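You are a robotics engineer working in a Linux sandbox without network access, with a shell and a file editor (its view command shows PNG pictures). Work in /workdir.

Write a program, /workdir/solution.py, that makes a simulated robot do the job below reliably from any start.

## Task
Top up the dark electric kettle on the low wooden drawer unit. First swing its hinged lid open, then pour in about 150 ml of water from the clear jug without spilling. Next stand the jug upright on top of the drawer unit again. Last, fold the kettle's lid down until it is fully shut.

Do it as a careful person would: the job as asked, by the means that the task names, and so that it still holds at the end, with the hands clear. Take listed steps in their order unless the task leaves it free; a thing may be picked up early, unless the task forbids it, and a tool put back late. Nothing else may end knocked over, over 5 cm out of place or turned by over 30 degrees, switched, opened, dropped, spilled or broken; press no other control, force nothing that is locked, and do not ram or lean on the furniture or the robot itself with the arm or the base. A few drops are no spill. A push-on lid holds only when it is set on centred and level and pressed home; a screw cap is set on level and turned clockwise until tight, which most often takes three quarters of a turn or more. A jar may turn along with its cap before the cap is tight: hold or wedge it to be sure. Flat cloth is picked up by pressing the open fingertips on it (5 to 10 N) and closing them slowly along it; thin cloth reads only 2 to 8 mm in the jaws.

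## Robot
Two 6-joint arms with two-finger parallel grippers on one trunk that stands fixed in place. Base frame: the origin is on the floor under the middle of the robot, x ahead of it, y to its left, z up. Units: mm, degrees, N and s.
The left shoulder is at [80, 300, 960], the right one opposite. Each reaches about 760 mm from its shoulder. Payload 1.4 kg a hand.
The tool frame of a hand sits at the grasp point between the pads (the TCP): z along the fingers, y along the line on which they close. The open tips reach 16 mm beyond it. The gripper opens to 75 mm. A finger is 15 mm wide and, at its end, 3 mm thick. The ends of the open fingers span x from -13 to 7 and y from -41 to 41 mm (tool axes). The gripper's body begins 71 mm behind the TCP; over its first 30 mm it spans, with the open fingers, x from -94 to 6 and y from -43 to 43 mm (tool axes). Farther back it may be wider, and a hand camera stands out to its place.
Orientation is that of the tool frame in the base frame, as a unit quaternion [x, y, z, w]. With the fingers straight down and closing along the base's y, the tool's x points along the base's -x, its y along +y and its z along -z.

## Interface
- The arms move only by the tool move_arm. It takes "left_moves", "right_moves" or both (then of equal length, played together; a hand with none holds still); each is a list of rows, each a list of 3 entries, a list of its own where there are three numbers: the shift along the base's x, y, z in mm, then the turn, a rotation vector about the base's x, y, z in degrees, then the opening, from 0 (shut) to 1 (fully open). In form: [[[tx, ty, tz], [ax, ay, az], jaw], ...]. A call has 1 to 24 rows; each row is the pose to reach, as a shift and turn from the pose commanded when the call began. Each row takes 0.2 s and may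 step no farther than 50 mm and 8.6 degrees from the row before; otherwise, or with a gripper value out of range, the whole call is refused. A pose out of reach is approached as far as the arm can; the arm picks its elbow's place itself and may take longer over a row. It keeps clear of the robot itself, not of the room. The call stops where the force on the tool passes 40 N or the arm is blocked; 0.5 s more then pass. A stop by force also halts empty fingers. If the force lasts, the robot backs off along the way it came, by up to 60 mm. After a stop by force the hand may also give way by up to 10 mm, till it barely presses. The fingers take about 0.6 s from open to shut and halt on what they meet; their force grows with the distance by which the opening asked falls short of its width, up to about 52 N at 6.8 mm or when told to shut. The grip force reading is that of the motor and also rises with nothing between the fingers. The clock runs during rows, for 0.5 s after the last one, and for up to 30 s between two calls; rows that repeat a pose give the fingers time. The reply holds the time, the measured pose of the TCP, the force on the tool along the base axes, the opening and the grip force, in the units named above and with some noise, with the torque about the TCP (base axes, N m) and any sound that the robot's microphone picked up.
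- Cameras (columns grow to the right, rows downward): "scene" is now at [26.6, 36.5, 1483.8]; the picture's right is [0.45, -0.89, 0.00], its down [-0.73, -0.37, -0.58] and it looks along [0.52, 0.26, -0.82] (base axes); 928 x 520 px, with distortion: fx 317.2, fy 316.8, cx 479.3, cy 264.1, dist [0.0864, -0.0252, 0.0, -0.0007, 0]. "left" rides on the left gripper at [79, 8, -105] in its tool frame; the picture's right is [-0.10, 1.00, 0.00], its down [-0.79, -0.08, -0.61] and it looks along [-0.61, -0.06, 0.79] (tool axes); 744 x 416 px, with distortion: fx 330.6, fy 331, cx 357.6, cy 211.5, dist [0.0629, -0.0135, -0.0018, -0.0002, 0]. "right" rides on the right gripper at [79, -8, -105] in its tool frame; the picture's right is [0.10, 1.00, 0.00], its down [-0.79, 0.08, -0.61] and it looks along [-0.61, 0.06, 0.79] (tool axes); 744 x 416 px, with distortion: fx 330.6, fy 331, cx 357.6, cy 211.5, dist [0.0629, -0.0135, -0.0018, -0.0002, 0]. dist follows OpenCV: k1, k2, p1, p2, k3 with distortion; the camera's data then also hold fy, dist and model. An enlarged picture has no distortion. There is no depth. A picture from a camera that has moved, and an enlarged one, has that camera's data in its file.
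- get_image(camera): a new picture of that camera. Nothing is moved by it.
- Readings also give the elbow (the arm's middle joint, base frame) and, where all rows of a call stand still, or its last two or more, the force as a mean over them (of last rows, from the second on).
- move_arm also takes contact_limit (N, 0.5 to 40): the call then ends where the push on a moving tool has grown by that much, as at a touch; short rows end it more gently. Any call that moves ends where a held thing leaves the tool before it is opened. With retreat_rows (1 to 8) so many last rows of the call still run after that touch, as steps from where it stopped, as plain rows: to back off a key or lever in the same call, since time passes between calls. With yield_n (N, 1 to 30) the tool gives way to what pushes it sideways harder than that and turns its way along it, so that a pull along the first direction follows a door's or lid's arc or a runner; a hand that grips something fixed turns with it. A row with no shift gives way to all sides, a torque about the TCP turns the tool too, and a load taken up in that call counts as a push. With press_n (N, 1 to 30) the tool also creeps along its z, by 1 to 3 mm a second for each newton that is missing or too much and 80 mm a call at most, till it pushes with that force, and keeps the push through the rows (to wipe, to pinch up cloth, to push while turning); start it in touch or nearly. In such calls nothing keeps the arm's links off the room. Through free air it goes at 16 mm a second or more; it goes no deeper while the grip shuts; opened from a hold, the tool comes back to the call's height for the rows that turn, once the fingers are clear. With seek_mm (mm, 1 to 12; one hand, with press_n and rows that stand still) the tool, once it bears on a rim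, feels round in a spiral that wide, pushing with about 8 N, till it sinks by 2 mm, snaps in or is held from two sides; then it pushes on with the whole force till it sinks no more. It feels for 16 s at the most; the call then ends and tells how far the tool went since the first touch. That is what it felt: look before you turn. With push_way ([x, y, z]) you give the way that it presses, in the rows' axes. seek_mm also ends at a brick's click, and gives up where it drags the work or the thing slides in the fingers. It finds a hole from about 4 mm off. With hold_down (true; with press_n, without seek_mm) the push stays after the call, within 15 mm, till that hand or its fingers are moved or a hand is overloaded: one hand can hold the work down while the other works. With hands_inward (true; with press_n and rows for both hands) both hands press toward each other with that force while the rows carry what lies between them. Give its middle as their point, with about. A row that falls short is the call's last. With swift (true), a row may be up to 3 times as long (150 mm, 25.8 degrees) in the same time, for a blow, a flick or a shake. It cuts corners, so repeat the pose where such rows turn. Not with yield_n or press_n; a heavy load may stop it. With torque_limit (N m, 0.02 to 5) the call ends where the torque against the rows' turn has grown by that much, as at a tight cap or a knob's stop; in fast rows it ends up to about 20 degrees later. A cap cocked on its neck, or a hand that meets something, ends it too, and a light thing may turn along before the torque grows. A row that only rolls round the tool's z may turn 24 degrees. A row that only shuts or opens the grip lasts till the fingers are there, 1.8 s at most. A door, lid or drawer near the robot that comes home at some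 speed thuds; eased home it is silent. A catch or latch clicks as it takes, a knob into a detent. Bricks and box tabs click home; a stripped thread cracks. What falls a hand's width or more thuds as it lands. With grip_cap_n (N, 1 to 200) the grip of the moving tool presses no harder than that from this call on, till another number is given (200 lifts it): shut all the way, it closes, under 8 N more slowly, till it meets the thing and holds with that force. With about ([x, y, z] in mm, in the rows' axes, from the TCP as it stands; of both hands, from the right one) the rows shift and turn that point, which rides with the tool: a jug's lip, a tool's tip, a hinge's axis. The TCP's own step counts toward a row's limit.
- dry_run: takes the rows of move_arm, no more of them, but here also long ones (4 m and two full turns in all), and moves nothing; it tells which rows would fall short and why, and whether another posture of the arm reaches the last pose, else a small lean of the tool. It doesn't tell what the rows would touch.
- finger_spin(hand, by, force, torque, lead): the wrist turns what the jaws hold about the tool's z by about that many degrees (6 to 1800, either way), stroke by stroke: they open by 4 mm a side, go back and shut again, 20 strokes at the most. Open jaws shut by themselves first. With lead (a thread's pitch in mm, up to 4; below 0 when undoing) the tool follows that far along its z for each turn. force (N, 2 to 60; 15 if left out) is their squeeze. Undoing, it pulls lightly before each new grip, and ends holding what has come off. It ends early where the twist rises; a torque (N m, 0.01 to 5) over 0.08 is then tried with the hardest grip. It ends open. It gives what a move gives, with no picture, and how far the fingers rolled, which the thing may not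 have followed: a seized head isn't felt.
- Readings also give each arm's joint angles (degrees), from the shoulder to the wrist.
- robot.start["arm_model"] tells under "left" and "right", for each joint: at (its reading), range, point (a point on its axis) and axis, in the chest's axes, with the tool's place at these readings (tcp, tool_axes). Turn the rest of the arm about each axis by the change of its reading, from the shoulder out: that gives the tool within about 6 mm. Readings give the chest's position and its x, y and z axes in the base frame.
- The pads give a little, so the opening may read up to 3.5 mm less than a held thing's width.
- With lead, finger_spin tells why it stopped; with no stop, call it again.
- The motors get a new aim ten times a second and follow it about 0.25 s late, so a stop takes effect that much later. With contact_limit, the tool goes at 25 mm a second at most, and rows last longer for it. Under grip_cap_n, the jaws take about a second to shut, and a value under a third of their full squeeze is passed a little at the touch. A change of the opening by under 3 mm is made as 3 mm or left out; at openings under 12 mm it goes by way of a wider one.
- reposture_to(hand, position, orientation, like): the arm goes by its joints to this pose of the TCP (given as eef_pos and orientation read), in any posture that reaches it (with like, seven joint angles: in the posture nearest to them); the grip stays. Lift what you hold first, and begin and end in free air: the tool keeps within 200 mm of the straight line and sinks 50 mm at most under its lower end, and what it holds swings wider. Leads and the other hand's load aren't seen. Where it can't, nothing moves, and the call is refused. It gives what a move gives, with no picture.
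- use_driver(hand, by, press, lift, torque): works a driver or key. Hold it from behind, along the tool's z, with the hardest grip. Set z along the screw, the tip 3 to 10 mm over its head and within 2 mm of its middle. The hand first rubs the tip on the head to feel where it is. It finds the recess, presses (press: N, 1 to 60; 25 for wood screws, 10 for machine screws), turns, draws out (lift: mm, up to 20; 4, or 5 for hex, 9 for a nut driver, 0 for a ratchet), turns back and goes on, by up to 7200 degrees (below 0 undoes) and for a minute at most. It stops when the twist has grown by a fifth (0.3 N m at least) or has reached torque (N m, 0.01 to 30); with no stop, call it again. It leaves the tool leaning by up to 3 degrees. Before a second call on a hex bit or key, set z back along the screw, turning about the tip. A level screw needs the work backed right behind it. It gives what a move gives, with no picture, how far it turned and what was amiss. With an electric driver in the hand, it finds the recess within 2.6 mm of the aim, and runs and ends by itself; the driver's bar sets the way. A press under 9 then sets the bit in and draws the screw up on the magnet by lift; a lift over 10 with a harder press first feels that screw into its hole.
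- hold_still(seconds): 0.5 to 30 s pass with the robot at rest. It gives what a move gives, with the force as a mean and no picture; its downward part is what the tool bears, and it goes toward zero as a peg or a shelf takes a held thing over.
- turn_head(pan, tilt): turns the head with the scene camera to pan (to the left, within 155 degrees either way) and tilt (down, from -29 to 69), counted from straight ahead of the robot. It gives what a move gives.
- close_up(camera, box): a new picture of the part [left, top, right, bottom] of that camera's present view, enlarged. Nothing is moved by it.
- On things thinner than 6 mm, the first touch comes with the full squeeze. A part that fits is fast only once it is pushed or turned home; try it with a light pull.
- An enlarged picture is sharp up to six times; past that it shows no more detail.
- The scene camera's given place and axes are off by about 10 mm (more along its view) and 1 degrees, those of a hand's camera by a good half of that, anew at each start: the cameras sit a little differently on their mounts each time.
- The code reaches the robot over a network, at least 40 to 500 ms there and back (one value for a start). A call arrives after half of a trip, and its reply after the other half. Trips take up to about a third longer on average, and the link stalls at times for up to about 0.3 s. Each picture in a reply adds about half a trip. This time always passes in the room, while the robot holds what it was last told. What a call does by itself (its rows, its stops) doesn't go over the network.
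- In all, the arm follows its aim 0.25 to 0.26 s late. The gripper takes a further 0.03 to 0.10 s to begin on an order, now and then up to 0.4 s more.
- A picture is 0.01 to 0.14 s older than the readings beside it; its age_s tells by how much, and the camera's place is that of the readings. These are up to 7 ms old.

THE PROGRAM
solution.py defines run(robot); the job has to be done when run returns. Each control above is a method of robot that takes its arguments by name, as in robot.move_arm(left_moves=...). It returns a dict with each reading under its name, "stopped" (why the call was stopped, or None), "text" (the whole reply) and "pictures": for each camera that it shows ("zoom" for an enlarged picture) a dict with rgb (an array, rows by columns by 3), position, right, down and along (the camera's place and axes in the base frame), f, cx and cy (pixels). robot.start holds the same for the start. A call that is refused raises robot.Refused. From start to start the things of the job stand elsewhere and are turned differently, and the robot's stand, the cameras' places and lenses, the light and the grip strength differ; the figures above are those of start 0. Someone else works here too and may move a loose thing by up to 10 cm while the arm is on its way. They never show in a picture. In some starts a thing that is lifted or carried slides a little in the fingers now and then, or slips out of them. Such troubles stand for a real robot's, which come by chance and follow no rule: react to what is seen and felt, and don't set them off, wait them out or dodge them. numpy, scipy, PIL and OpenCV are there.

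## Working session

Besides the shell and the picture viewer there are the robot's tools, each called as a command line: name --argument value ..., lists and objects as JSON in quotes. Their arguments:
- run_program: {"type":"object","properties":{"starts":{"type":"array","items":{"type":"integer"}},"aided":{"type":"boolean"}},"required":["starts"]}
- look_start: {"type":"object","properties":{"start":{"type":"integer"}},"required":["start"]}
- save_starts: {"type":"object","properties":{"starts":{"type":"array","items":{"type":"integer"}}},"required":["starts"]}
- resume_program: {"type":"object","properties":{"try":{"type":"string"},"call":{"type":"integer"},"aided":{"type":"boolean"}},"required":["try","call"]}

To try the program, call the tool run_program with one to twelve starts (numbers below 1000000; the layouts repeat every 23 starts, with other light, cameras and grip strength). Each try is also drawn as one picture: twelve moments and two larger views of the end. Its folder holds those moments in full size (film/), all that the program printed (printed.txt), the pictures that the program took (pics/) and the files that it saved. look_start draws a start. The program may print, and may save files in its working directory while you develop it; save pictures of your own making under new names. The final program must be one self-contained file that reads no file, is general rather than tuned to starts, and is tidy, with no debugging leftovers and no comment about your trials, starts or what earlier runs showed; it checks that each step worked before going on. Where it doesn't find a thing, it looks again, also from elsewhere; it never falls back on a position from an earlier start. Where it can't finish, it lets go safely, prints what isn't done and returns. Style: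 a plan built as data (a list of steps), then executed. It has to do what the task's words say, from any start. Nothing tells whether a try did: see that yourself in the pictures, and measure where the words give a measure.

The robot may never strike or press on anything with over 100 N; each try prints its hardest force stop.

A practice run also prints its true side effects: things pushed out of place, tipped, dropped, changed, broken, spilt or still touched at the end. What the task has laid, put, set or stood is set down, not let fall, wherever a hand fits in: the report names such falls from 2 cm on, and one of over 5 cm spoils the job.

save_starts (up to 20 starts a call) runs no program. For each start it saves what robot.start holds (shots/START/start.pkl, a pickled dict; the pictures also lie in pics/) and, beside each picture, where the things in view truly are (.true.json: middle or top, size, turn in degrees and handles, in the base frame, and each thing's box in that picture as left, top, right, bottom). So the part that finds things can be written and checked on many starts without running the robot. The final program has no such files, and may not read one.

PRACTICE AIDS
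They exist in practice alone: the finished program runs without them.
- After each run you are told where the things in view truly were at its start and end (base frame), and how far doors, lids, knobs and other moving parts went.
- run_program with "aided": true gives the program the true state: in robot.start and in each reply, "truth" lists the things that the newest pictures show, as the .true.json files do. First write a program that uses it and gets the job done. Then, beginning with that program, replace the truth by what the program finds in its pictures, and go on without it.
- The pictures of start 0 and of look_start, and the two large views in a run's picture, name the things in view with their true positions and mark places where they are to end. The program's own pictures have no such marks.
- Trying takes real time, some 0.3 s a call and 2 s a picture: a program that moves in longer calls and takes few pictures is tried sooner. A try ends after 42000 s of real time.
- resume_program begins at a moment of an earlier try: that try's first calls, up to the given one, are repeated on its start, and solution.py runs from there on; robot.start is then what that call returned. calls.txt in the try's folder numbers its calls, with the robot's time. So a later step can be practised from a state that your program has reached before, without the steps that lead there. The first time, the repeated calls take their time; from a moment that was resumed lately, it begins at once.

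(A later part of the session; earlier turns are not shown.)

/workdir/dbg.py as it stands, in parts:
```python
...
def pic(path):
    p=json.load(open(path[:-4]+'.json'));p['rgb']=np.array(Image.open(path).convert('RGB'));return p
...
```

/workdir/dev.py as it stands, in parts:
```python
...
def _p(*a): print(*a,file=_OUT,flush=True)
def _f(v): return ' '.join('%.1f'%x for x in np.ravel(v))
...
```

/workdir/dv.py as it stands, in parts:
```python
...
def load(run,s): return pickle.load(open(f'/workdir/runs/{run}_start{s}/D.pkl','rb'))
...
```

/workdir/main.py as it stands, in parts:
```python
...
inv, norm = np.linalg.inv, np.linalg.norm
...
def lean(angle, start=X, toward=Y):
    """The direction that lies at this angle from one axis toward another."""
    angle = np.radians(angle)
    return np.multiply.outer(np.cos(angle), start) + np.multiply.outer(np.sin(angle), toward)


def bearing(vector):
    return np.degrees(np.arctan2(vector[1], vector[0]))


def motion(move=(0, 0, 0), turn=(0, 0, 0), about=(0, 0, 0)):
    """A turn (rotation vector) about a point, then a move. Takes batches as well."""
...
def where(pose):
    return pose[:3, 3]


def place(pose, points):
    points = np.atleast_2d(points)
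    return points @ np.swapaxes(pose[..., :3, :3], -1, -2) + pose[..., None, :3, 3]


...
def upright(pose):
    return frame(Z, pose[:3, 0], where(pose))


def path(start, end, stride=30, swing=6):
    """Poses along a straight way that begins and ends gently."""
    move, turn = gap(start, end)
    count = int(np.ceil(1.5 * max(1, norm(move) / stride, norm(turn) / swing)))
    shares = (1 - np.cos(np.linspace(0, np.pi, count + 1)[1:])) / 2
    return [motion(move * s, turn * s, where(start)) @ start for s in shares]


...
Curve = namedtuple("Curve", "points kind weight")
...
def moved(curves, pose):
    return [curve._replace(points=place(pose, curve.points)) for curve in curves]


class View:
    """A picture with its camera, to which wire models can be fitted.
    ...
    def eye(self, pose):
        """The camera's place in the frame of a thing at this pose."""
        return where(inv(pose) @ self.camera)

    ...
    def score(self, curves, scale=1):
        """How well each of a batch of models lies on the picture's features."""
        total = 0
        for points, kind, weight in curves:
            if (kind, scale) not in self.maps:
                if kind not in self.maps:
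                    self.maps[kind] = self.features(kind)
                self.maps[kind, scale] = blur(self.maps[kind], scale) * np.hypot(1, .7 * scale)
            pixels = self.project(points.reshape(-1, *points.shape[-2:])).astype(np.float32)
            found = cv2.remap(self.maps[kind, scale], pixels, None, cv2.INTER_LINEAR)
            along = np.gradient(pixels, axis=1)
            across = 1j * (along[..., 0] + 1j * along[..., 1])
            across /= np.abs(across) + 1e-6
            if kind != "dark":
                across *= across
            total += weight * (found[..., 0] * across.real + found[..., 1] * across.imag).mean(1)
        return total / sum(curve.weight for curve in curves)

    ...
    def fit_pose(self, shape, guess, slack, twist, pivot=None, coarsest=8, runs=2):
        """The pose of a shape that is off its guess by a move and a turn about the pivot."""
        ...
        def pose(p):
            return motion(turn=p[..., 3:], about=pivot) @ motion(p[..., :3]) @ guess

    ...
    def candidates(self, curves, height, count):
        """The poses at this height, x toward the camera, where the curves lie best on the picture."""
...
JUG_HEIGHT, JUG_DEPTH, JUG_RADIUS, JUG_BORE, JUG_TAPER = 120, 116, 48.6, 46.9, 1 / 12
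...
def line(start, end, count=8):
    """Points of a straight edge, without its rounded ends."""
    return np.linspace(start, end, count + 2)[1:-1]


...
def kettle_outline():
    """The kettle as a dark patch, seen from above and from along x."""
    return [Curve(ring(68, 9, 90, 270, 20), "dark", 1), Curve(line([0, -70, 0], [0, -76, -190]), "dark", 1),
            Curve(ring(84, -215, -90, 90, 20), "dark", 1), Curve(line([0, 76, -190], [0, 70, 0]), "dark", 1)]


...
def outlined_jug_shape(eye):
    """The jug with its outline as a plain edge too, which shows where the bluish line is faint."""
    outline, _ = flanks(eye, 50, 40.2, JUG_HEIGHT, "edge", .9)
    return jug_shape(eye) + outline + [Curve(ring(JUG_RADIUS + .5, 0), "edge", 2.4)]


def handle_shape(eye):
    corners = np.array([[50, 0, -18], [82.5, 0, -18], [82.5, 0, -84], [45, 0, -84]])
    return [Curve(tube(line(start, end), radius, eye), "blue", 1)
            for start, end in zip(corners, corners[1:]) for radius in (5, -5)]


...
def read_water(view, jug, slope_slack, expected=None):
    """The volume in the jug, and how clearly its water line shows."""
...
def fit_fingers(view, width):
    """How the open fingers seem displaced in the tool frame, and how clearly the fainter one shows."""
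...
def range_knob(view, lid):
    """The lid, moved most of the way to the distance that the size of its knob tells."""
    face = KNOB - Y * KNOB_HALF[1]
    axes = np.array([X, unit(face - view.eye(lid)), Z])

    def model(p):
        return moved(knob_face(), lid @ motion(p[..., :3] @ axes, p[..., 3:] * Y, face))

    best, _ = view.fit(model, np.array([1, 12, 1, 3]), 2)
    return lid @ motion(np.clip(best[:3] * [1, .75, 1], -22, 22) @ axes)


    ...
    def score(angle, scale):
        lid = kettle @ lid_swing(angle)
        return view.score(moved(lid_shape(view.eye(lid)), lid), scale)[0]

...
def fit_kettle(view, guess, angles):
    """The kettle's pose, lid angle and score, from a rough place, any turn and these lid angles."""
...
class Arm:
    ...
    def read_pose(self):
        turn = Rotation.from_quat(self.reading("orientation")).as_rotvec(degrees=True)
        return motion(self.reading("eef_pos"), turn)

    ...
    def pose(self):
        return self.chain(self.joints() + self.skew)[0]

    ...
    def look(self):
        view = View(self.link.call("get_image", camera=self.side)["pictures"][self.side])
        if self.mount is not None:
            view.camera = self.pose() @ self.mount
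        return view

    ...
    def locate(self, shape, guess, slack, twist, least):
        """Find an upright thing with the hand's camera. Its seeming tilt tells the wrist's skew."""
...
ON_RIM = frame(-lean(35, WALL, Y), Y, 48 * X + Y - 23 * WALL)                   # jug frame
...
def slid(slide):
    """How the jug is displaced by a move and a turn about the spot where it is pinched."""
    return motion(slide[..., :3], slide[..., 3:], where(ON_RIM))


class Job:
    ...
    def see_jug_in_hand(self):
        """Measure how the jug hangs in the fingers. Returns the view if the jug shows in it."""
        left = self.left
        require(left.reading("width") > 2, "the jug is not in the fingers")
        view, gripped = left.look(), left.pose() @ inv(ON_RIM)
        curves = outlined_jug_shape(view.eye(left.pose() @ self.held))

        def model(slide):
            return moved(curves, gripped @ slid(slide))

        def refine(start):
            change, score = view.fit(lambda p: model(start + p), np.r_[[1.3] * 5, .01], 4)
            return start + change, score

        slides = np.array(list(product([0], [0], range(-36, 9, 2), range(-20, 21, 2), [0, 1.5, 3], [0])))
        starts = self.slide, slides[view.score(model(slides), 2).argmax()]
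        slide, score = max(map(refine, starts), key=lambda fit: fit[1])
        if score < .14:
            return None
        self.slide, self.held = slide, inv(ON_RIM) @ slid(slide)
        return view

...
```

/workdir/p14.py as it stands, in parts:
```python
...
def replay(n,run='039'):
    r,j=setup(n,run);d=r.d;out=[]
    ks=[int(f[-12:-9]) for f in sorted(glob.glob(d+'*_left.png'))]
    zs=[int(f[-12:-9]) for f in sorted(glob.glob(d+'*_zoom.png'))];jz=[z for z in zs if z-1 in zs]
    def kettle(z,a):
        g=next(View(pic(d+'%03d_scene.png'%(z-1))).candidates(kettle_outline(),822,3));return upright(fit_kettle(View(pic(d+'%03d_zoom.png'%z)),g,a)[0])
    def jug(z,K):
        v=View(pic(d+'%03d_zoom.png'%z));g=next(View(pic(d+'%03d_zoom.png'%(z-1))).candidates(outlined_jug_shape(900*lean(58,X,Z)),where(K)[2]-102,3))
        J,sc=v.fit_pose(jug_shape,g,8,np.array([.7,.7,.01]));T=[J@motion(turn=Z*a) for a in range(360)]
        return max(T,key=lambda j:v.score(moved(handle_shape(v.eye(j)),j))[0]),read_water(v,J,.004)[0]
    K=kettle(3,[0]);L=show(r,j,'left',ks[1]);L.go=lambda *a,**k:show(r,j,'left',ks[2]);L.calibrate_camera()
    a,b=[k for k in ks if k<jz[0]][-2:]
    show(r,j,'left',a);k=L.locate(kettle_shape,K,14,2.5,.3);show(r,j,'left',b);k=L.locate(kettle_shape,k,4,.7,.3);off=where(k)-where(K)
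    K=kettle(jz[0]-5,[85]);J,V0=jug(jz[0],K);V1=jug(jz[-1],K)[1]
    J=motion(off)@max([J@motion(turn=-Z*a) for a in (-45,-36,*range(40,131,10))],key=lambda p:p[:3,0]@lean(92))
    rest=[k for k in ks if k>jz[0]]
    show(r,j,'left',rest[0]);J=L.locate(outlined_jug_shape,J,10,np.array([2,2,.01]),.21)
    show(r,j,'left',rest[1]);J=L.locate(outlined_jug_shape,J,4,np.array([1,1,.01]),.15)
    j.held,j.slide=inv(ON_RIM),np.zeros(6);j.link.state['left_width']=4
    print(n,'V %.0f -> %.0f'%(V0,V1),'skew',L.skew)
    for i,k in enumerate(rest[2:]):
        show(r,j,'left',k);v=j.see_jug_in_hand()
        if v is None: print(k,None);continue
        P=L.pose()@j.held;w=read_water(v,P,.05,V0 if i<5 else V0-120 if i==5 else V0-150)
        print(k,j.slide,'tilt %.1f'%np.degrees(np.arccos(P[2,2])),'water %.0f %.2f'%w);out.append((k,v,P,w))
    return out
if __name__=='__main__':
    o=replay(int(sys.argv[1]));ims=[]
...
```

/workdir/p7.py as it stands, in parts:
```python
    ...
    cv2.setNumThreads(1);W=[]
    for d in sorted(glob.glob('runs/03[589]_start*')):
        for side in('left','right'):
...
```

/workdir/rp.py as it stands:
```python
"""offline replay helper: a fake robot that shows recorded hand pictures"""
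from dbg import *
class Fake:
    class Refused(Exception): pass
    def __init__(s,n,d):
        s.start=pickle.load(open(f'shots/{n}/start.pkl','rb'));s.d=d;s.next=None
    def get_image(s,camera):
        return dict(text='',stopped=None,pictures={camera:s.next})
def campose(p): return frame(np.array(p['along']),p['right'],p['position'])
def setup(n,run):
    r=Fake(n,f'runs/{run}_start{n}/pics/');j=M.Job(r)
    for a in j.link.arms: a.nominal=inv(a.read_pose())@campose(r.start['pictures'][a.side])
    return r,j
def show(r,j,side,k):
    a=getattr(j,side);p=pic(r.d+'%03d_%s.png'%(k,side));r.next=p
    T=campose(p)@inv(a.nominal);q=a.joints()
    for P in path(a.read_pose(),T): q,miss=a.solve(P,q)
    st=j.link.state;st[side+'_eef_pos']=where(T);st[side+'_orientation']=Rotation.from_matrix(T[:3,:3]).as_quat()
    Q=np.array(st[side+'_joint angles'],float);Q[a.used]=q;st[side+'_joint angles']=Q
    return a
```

View /tmp/m.png

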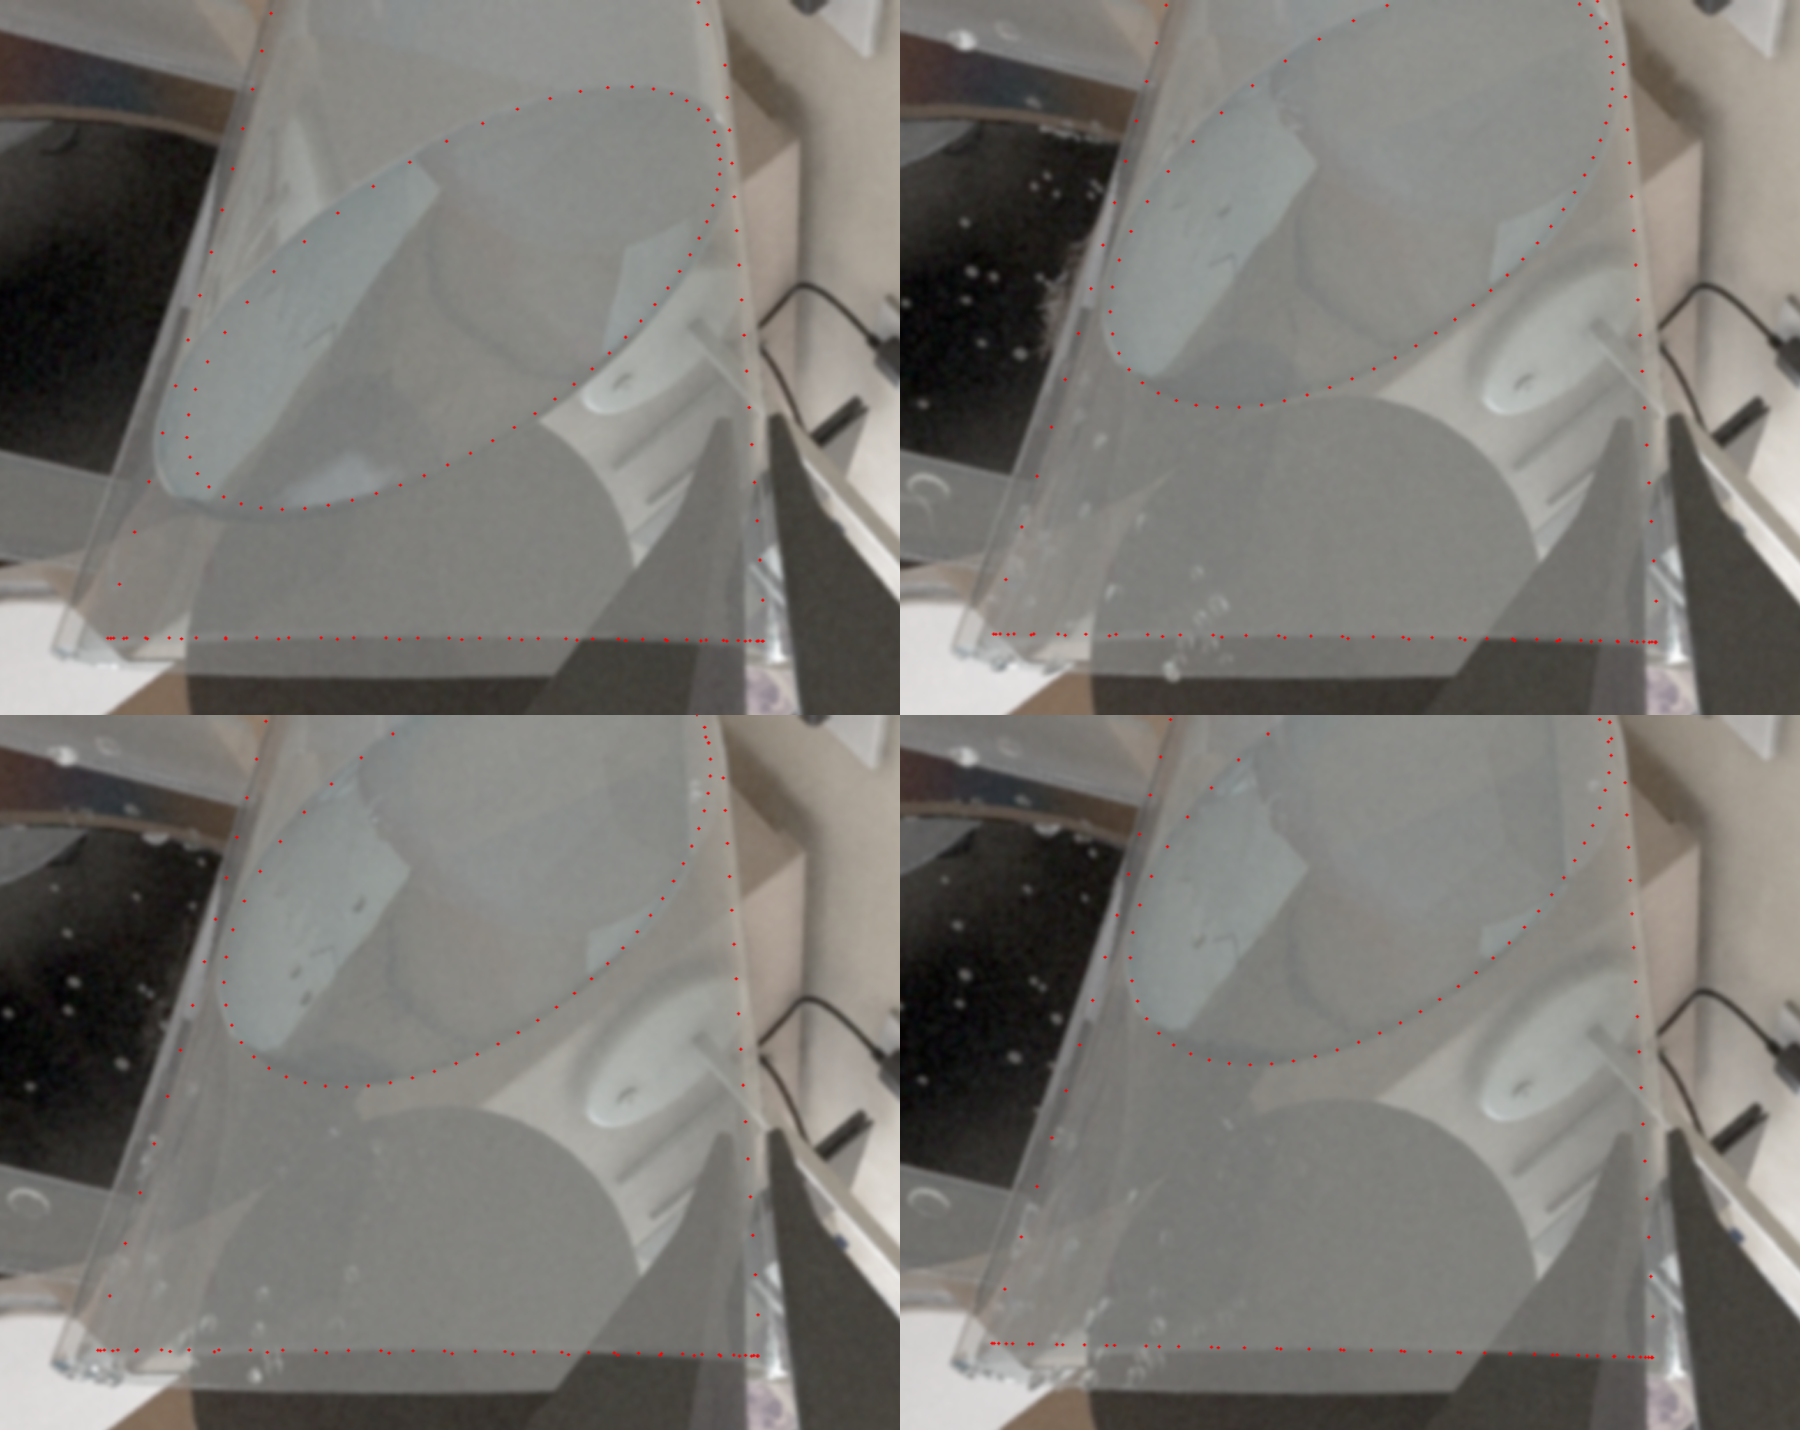

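```bash
cd /workdir; python - <<'E'
s=open('main.py').read()
def rep(a,b):
    global s
    assert s.count(a)==1,(s.count(a),a)
    s=s.replace(a,b)
rep("return total / sum(curve.weight for curve in curves)","return total / sum(max(curve.weight, 0) for curve in curves)")
rep('''def handle_shape(eye):''','''def held_jug_shape(eye):
    """The jug seen from beside its rim. A line across the rim keeps one edge from counting twice."""
    across = line(*lean(bearing(eye) + np.array([90, -90])) * JUG_RADIUS, 20)
    return outlined_jug_shape(eye) + [Curve(across, "blue", -1.5), Curve(across, "edge", -1.2)]


def handle_shape(eye):''')
rep("curves = outlined_jug_shape(view.eye(left.pose() @ self.held))","curves = held_jug_shape(view.eye(left.pose() @ self.held))")
open('main.py','w').write(s)
E
cat > p15.py <<'E'
from rp import *
import os
from multiprocessing import Pool
def prep(d):
    r,j=setup(112,'039');r.d=d=d+'/pics/'
    ks=[int(f[-12:-9]) for f in sorted(glob.glob(d+'*_left.png'))]
    zs=[int(f[-12:-9]) for f in sorted(glob.glob(d+'*_zoom.png'))];jz=[z for z in zs if z-1 in zs]
    if len(jz)!=2: return None
    def kettle(z,a):
        sv=View(pic(d+'%03d_scene.png'%(z-1)));g=next(sv.candidates(kettle_outline(),822,3));return upright(fit_kettle(View(pic(d+'%03d_zoom.png'%z)),g,a)[0])
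    def jug(z,K):
        v=View(pic(d+'%03d_zoom.png'%z));g=next(View(pic(d+'%03d_zoom.png'%(z-1))).candidates(outlined_jug_shape(900*lean(58,X,Z)),where(K)[2]-102,3))
        J,sc=v.fit_pose(jug_shape,g,8,np.array([.7,.7,.01]));T=[J@motion(turn=Z*a) for a in range(360)]
        return max(T,key=lambda j:v.score(moved(handle_shape(v.eye(j)),j))[0]),read_water(v,J,.004)[0]
    K=kettle(3,[0])
    L=show(r,j,'left',ks[1]);view=L.look();view.camera=inv(L.read_pose())@view.camera
    view.tone=np.maximum(view.tone,View(pic(d+'000_left.png')).tone);e,c=fit_fingers(view,75);L.mount=inv(e)@view.camera
    a,b=[k for k in ks if k<jz[0]][-2:]
    show(r,j,'left',a);k=L.locate(kettle_shape,K,14,2.5,.3);show(r,j,'left',b);k=L.locate(kettle_shape,k,4,.7,.3);off=where(k)-where(K)
    K=kettle(jz[0]-5,[85]);J,V0=jug(jz[0],K);V1=jug(jz[-1],K)[1]
    J=motion(off)@max([J@motion(turn=-Z*a) for a in (-45,-36,*range(40,131,10))],key=lambda p:p[:3,0]@lean(92))
    rest=[k for k in ks if k>jz[0]]
    show(r,j,'left',rest[0]);J=L.locate(outlined_jug_shape,J,10,np.array([2,2,.01]),.21)
    show(r,j,'left',rest[1]);J=L.locate(outlined_jug_shape,J,4,np.array([1,1,.01]),.15)
    return dict(d=d,mount=L.mount,skew=L.skew,V0=V0,V1=V1,ks=rest[2:],cal=c)
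def safe(d):
    try: return prep(d)
    except Exception as e: print(d,repr(e))
def track(p,old=False):
    r,j=setup(112,'039');r.d=p['d'];L=j.left;L.mount=p['mount'];L.skew=p['skew'];out=[]
    j.held,j.slide=inv(ON_RIM),np.zeros(6);j.link.state['left_width']=4;n=0
    for k in p['ks']:
        show(r,j,'left',k);v=j.see_jug_in_hand()
        if v is None: out.append(None);continue
        P=L.pose()@j.held;t=np.degrees(np.arccos(P[2,2]));n+=t>30
        w=read_water(v,P,.05,p['V0'] if n<2 else p['V0']-120 if n==2 else p['V0']-150)
        out.append((k,j.slide.copy(),t,w,v.eye(P)[2],v.score(moved(M.held_jug_shape(v.eye(P)),P))[0]))
    return out
def line_of(p,o):
    g=[x for x in o if x];S=np.array([x[1] for x in g]);T=[x for x in g if x[2]>30]
    return '%s rx %s eye %.0f sc %.2f dV %+.0f %+.0f'%('none!'*(len(o)-len(g)),' '.join('%.0f'%x for x in S[:,3]),np.median([x[4] for x in g]),min(x[5] for x in g),T[0][3][0]-p['V0'],T[-1][3][0]-p['V1'])
def both(p):
    new=M.held_jug_shape;b=track(p);M.held_jug_shape=outlined_jug_shape;a=track(p);M.held_jug_shape=new
    return '%s %.0f '%(p['d'][14:-6],p['V0']-p['V1'])+line_of(p,a)+'  ||'+line_of(p,b)
if __name__=='__main__':
    cv2.setNumThreads(1)
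    if not os.path.exists('/tmp/prep.pkl'): pickle.dump([p for p in Pool(2).map(safe,sorted(glob.glob('runs/03[589]_start*'))) if p],open('/tmp/prep.pkl','wb'))
    for l in Pool(2).map(both,pickle.load(open('/tmp/prep.pkl','rb'))): print(l)
E
time python p15.py
```

```text
runs/035_start100 FileNotFoundError(2, 'No such file or directory')
runs/035_start101 FileNotFoundError(2, 'No such file or directory')
runs/035_start102 FileNotFoundError(2, 'No such file or directory')
runs/035_start104 FileNotFoundError(2, 'No such file or directory')
runs/039_start117 FileNotFoundError(2, 'No such file or directory')
runs/039_start119 FileNotFoundError(2, 'No such file or directory')
runs/035_start105 FileNotFoundError(2, 'No such file or directory')
runs/035_start106 FileNotFoundError(2, 'No such file or directory')
runs/035_start108 FileNotFoundError(2, 'No such file or directory')
runs/035_start109 FileNotFoundError(2, 'No such file or directory')
runs/039_start114 FileNotFoundError(2, 'No such file or directory')
runs/039_start123 FileNotFoundError(2, 'No such file or directory')
103 150  rx 1 1 2 1 1 1 1 1 1 eye 15 sc 0.18 dV -27 -14  || rx 1 1 2 1 1 1 1 1 1 eye 15 sc 0.19 dV -4 -15
110 157  rx 0 0 1 0 -0 -0 -0 -0 -0 eye 15 sc 0.22 dV -21 -6  || rx -0 0 0 0 -0 -0 -0 -0 0 eye 15 sc 0.24 dV -20 -6
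41 154  rx 0 0 0 0 0 -0 -0 -1 -0 eye 22 sc 0.22 dV -2 -5  || rx -0 -0 -0 0 0 -0 -0 -0 -0 eye 22 sc 0.25 dV -2 -5
65 149  rx -0 -0 -0 -0 -0 -0 -0 -1 -0 eye 13 sc 0.19 dV -12 -5  || rx -0 -0 -0 -0 -1 -0 -0 -1 -0 eye 13 sc 0.19 dV -22 -4
70 138  rx -1 -1 -1 -1 -1 -1 -1 -1 -1 eye 22 sc 0.23 dV -21 -19  || rx -1 -1 -1 -1 -1 -1 -1 -1 -1 eye 21 sc 0.24 dV -21 -8
76 153  rx -0 -0 -0 -0 -0 -0 -1 -1 -1 eye 16 sc 0.23 dV -11 -1  || rx -0 -0 -0 -0 -0 -0 -0 -1 -1 eye 16 sc 0.25 dV -12 -2
89 151  rx 0 -0 0 0 -0 -0 -0 -0 -0 eye 15 sc 0.19 dV -25 -13  || rx 0 0 0 0 -0 -0 -0 -0 0 eye 15 sc 0.20 dV -25 -13
112 155  rx -0 -0 -0 -1 -1 -1 -1 -1 -1 eye 12 sc 0.20 dV -24 -24  || rx -1 -0 -0 -0 -0 -1 -1 -1 -1 eye 12 sc 0.22 dV -24 -13
115 156  rx -0 -0 0 -0 -0 -0 -0 -0 -0 eye 15 sc 0.20 dV -7 -6  || rx -1 -0 0 -0 -0 -0 -0 -0 -0 eye 15 sc 0.21 dV -7 -5
118 152  rx 1 1 1 0 0 1 0 1 0 eye 11 sc 0.21 dV -21 -11  || rx 1 1 1 0 0 1 0 1 0 eye 11 sc 0.22 dV -20 -11
120 154  rx -1 -1 -0 -1 -1 -1 -1 -1 -1 eye 13 sc 0.21 dV -27 -5  || rx -1 -1 -1 -1 -1 -1 -1 -1 -1 eye 13 sc 0.20 dV -27 -5
121 169 none! rx 1 2 2 1 1 1 1 1 1 eye 8 sc 0.18 dV -22 -7  || rx 1 2 1 1 1 1 1 1 1 1 eye 8 sc 0.17 dV -22 -8
real	2m16.215s
user	4m4.393s
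sys	0m2.520s
```

```bash
cd /workdir; sed -i "s/sv=View(pic(d+'%03d_scene.png'%(z-1)));g=next/sv=View(pic(max(f for f in glob.glob(d+'*_scene.png') if int(f[-13:-10])<z)));g=next/; s/K=kettle(3,\[0\])/K=kettle(zs[0],[0])/; s/K=kettle(jz\[0\]-5,\[85\])/K=kettle(zs[zs.index(jz[0])-2],[85])/" p15.py; rm /tmp/prep.pkl; python p15.py 2>&1 | cut -c1-170; cat > p16.py <<'E'
from p15 import *
p=[p for p in pickle.load(open('/tmp/prep.pkl','rb')) if '121' in p['d']][0]
r,j=setup(112,'039');r.d=p['d'];L=j.left;L.mount=p['mount'];L.skew=p['skew'];j.link.state['left_width']=4
new=M.held_jug_shape
for f in (outlined_jug_shape,new):
  M.held_jug_shape=f
  for k in p['ks']:
    j.slide=np.array([-1.6,-3.4,2.2,5.8,.3,0]);j.held=inv(ON_RIM)@slid(j.slide);show(r,j,'left',k);v=j.see_jug_in_hand();print('%.0f'%j.slide[3],end=' ')
  print()
E
python p16.py
```

```text
100 145  rx 0 0 -0 -0 0 -0 -2 -2 -2 eye 24 sc 0.20 dV -9 -1  || rx 0 0 -0 -0 0 -0 -2 -2 -2 eye 24 sc 0.21 dV -9 -1
101 152  rx 1 0 0 -7 -7 -8 -8 -9 -10 eye 28 sc 0.22 dV +6 +3  || rx 1 0 0 -7 -7 -8 -8 -9 -10 eye 28 sc 0.23 dV +7 +3
102 148  rx -1 -4 -3 -3 -3 -3 -3 -6 -10 eye 12 sc 0.23 dV -3 +0  || rx -1 -4 -3 -3 -3 -3 -3 -6 -10 eye 12 sc 0.25 dV -3 +0
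104 147  rx 0 0 0 -0 -0 -0 -0 -0 -0 eye 16 sc 0.22 dV -7 -4  || rx -0 0 0 -0 -0 -0 -0 -0 -0 eye 16 sc 0.23 dV -6 -4
105 157  rx 1 1 1 1 1 0 0 1 0 eye 13 sc 0.22 dV -8 -0  || rx 1 0 0 1 1 0 0 1 0 eye 13 sc 0.22 dV -8 +0
106 160  rx 0 0 0 0 0 0 0 0 -0 eye 10 sc 0.18 dV -22 -5  || rx 1 0 0 0 0 0 0 0 -0 eye 10 sc 0.18 dV -23 -8
108 144  rx 1 0 1 1 1 1 1 1 1 eye 0 sc 0.32 dV -23 -27  || rx -1 3 3 4 3 3 3 5 3 eye -7 sc 0.20 dV -27 -23
109 158  rx 1 1 1 -1 -1 -1 -1 -1 -1 eye 13 sc 0.19 dV -3 -7  || rx 1 1 1 -1 -1 -1 -1 -1 -1 eye 13 sc 0.19 dV -3 -7
103 150  rx 1 1 2 1 1 1 1 1 1 eye 15 sc 0.18 dV -27 -14  || rx 1 1 2 1 1 1 1 1 1 eye 15 sc 0.19 dV -4 -15
110 157  rx 0 0 1 0 -0 -0 -0 -0 -0 eye 15 sc 0.22 dV -21 -6  || rx -0 0 0 0 -0 -0 -0 -0 0 eye 15 sc 0.24 dV -20 -6
41 154  rx 0 0 0 0 0 -0 -0 -1 -0 eye 22 sc 0.22 dV -2 -5  || rx -0 -0 -0 0 0 -0 -0 -0 -0 eye 22 sc 0.25 dV -2 -5
65 149  rx -0 -0 -0 -0 -0 -0 -0 -1 -0 eye 13 sc 0.19 dV -12 -5  || rx -0 -0 -0 -0 -1 -0 -0 -1 -0 eye 13 sc 0.19 dV -22 -4
70 138  rx -1 -1 -1 -1 -1 -1 -1 -1 -1 eye 22 sc 0.23 dV -21 -19  || rx -1 -1 -1 -1 -1 -1 -1 -1 -1 eye 21 sc 0.24 dV -21 -8
76 153  rx -0 -0 -0 -0 -0 -0 -1 -1 -1 eye 16 sc 0.23 dV -11 -1  || rx -0 -0 -0 -0 -0 -0 -0 -1 -1 eye 16 sc 0.25 dV -12 -2
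89 151  rx 0 -0 0 0 -0 -0 -0 -0 -0 eye 15 sc 0.19 dV -25 -13  || rx 0 0 0 0 -0 -0 -0 -0 0 eye 15 sc 0.20 dV -25 -13
112 155  rx -0 -0 -0 -1 -1 -1 -1 -1 -1 eye 12 sc 0.20 dV -24 -24  || rx -1 -0 -0 -0 -0 -1 -1 -1 -1 eye 12 sc 0.22 dV -24 -13
114 150  rx 0 0 0 -0 0 0 -0 -2 -2 eye 18 sc 0.22 dV -18 -4  || rx 0 0 0 -0 0 0 -0 -2 -2 eye 18 sc 0.23 dV -18 -7
115 156  rx -0 -0 0 -0 -0 -0 -0 -0 -0 eye 15 sc 0.20 dV -7 -6  || rx -1 -0 0 -0 -0 -0 -0 -0 -0 eye 15 sc 0.21 dV -7 -5
117 158  rx 1 1 1 2 2 2 2 2 1 eye 8 sc 0.20 dV -3 -0  || rx 1 2 2 2 2 2 2 2 1 eye 8 sc 0.22 dV -3 +0
118 152  rx 1 1 1 0 0 1 0 1 0 eye 11 sc 0.21 dV -21 -11  || rx 1 1 1 0 0 1 0 1 0 eye 11 sc 0.22 dV -20 -11
119 152  rx 0 0 0 0 0 0 -0 -0 -0 eye 20 sc 0.21 dV -27 -10  || rx 0 0 0 0 0 0 0 0 -0 eye 19 sc 0.21 dV -27 -9
120 154  rx -1 -1 -0 -1 -1 -1 -1 -1 -1 eye 13 sc 0.21 dV -27 -5  || rx -1 -1 -1 -1 -1 -1 -1 -1 -1 eye 13 sc 0.20 dV -27 -5
121 169 none! rx 1 2 2 1 1 1 1 1 1 eye 8 sc 0.18 dV -22 -7  || rx 1 2 1 1 1 1 1 1 1 1 eye 8 sc 0.17 dV -22 -8
123 161  rx 0 0 -5 -5 -5 -5 -5 -5 -5 eye 22 sc 0.21 dV -3 -4  || rx 0 0 -5 -5 -5 -5 -5 -5 -5 eye 22 sc 0.21 dV -3 -2
1 2 6 6 1 1 1 6 6 0 
1 2 -0 1 1 1 1 1 1 0 
```

```bash
cd /workdir; sed -i 's/Curve(across, "blue", -1.5), Curve(across, "edge", -1.2)/Curve(across, "blue", -.8), Curve(across, "edge", -.65)/' main.py; python p16.py; python p15.py 2>&1 | sed 's/ rx.*||//' | cut -c1-170
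```

```text
1 2 6 6 1 1 1 6 6 0 
1 2 6 1 1 1 1 1 5 0 
100 145  rx 0 0 -0 -0 0 -0 -2 -2 -2 eye 24 sc 0.21 dV -9 -1
101 152  rx 1 0 0 -7 -7 -8 -8 -9 -10 eye 28 sc 0.23 dV +6 +3
102 148  rx -1 -4 -3 -3 -3 -4 -3 -7 -10 eye 12 sc 0.24 dV -3 +0
104 147  rx 0 0 0 -0 -0 -0 -0 -0 -0 eye 16 sc 0.23 dV -6 -4
105 157  rx 1 1 1 1 1 0 0 1 0 eye 13 sc 0.22 dV -7 +0
106 160  rx 1 0 0 0 0 0 0 0 -0 eye 10 sc 0.18 dV -22 -8
108 144  rx 1 0 1 1 1 1 1 1 1 eye 0 sc 0.26 dV -22 -27
109 158  rx 1 1 1 -1 -1 -1 -1 -1 -1 eye 13 sc 0.19 dV -3 -5
103 150  rx 1 1 2 1 1 1 1 1 1 eye 15 sc 0.19 dV -4 -14
110 157  rx 0 0 0 0 -0 -0 -0 -0 0 eye 15 sc 0.23 dV -20 -6
41 154  rx 0 0 0 0 0 -0 -0 -0 -0 eye 22 sc 0.26 dV -2 -5
65 149  rx -0 -0 -0 -0 -0 -0 -0 -1 -0 eye 13 sc 0.19 dV -12 -5
70 138  rx -1 -1 -1 -1 -1 -1 -1 -1 -1 eye 21 sc 0.24 dV -21 -19
76 153  rx -0 -0 -0 -0 -0 -0 -1 -1 -1 eye 16 sc 0.24 dV -11 -2
89 151  rx 0 -0 0 0 -0 -0 -0 -0 -0 eye 15 sc 0.20 dV -25 -13
112 155  rx -1 -0 -0 -0 -0 -1 -1 -1 -1 eye 12 sc 0.21 dV -4 -4
114 150  rx 0 0 0 -0 0 0 -0 -2 -2 eye 18 sc 0.22 dV -18 -7
115 156  rx -1 -0 0 -0 -0 -0 -0 -0 -0 eye 15 sc 0.20 dV -6 -6
117 158  rx 1 2 1 2 2 2 2 2 1 eye 8 sc 0.21 dV -3 +0
118 152  rx 1 1 1 0 0 1 0 1 0 eye 11 sc 0.21 dV -20 -11
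119 152  rx 0 0 0 0 0 0 -0 0 -0 eye 20 sc 0.21 dV -26 -10
120 154  rx -1 -1 -0 -1 -1 -1 -1 -1 -1 eye 13 sc 0.21 dV -27 -5
121 169 none! rx 1 2 1 1 1 1 1 1 1 1 eye 8 sc 0.17 dV -22 -8
123 161  rx 0 0 -5 -5 -5 -5 -5 -5 -5 eye 22 sc 0.21 dV -3 -3
```

```bash
cd /workdir; sed -i 's/Curve(across, "blue", -.8), Curve(across, "edge", -.65)/Curve(across, "blue", -1), Curve(across, "edge", -.8)/' main.py; python p16.py; python p15.py 2>&1 | sed 's/ rx.*||//' | grep -E '^(108|121|117|106)'; sed -i 's/axes = np.array(\[X, unit(face - view.eye(lid)), Z\])/&/' main.py; cat >> dev.py <<'E'
_ff=fit_fingers
def fit_fingers(*a):
    r=_ff(*a);_p('   fingers %.2f'%r[1],_f(place(r[0],Z*16)[0]-Z*16));return r
E
cat main.py dev.py > solution.py; cat sl.py
```

```text
1 2 6 6 1 1 1 6 6 0 
1 2 6 1 1 1 1 1 6 0 
106 160  rx 1 0 0 0 0 0 0 0 -0 eye 10 sc 0.18 dV -22 -6
108 144  rx 1 0 1 1 1 1 1 1 1 eye 0 sc 0.24 dV -22 -26
117 158  rx 1 2 1 2 2 2 2 2 1 eye 8 sc 0.21 dV -3 +0
121 169 none! rx 1 2 1 1 1 1 1 1 1 1 eye 8 sc 0.17 dV -22 -8
import sys,re,glob
# compact digest of dev logs: sl.py run [starts]
run=sys.argv[1]
for d in sorted(glob.glob(f'/workdir/runs/{run}_start*'),key=lambda p:int(p.split('start')[1])):
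    s=d.split('start')[1]
    if sys.argv[2:] and s not in sys.argv[2:]: continue
    out=[];step='';cnt=0
    for x in open(d+'/log.txt'):
        x=x.strip()
        if x.startswith('#'): cnt+=1
        if x.startswith('<< unlatch'): out.append('pop%d'%(cnt-13))
        if x.startswith('<< press_lid'): out.append('press%d%s'%(2*cnt,'' if 'click' in prev else ' NOCLICK'))
        if x.startswith('fit held') : sl='z'+x.split()[7]+'r'+x.split()[8]
        if x.startswith('<< stand_jug'): out.append('slide'+sl)
        prev=x
        if x.startswith('>>'): step=x.split()[1];cnt=0
        elif x.startswith('!!'): out.append('\n      !![%s] %s\n     '%(step,x[3:70]))
        elif x.startswith('knob'): out.append('k'+x.split()[2][1:])
        elif x.startswith('fit kettle_shape'): out.append('K'+x.split()[3][1:])
        elif x.startswith('fit lid_shape'): out.append('L'+x.split()[3][1:])
        elif x.startswith(('fit jug_shape','fit held_jug_shape','fit outlined_jug_shape')) and step!='water_is_poured': out.append('j'+x.split()[3][1:])
        elif x.startswith('water'): out.append('[V%s %s]'%(x.split()[1],x.split()[3][1:]))
        elif x.startswith('<< lid_is'):
            t=re.search(r'\|\s+lid (\S+)',x);out.append('(lid %s/%s)'%(x.split()[4],t.group(1) if t else '?'))
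        elif ' n0 ' in x and 'est J' in x and step=='pour':
            t=re.search(r' t(\d+) y\S+\s+est J .* t(\S+)',x)
            if t and float(t.group(2))>50: out.append('<tilt %s/%s>'%(t.group(2),t.group(1)))
    print(s+':',*out)
```

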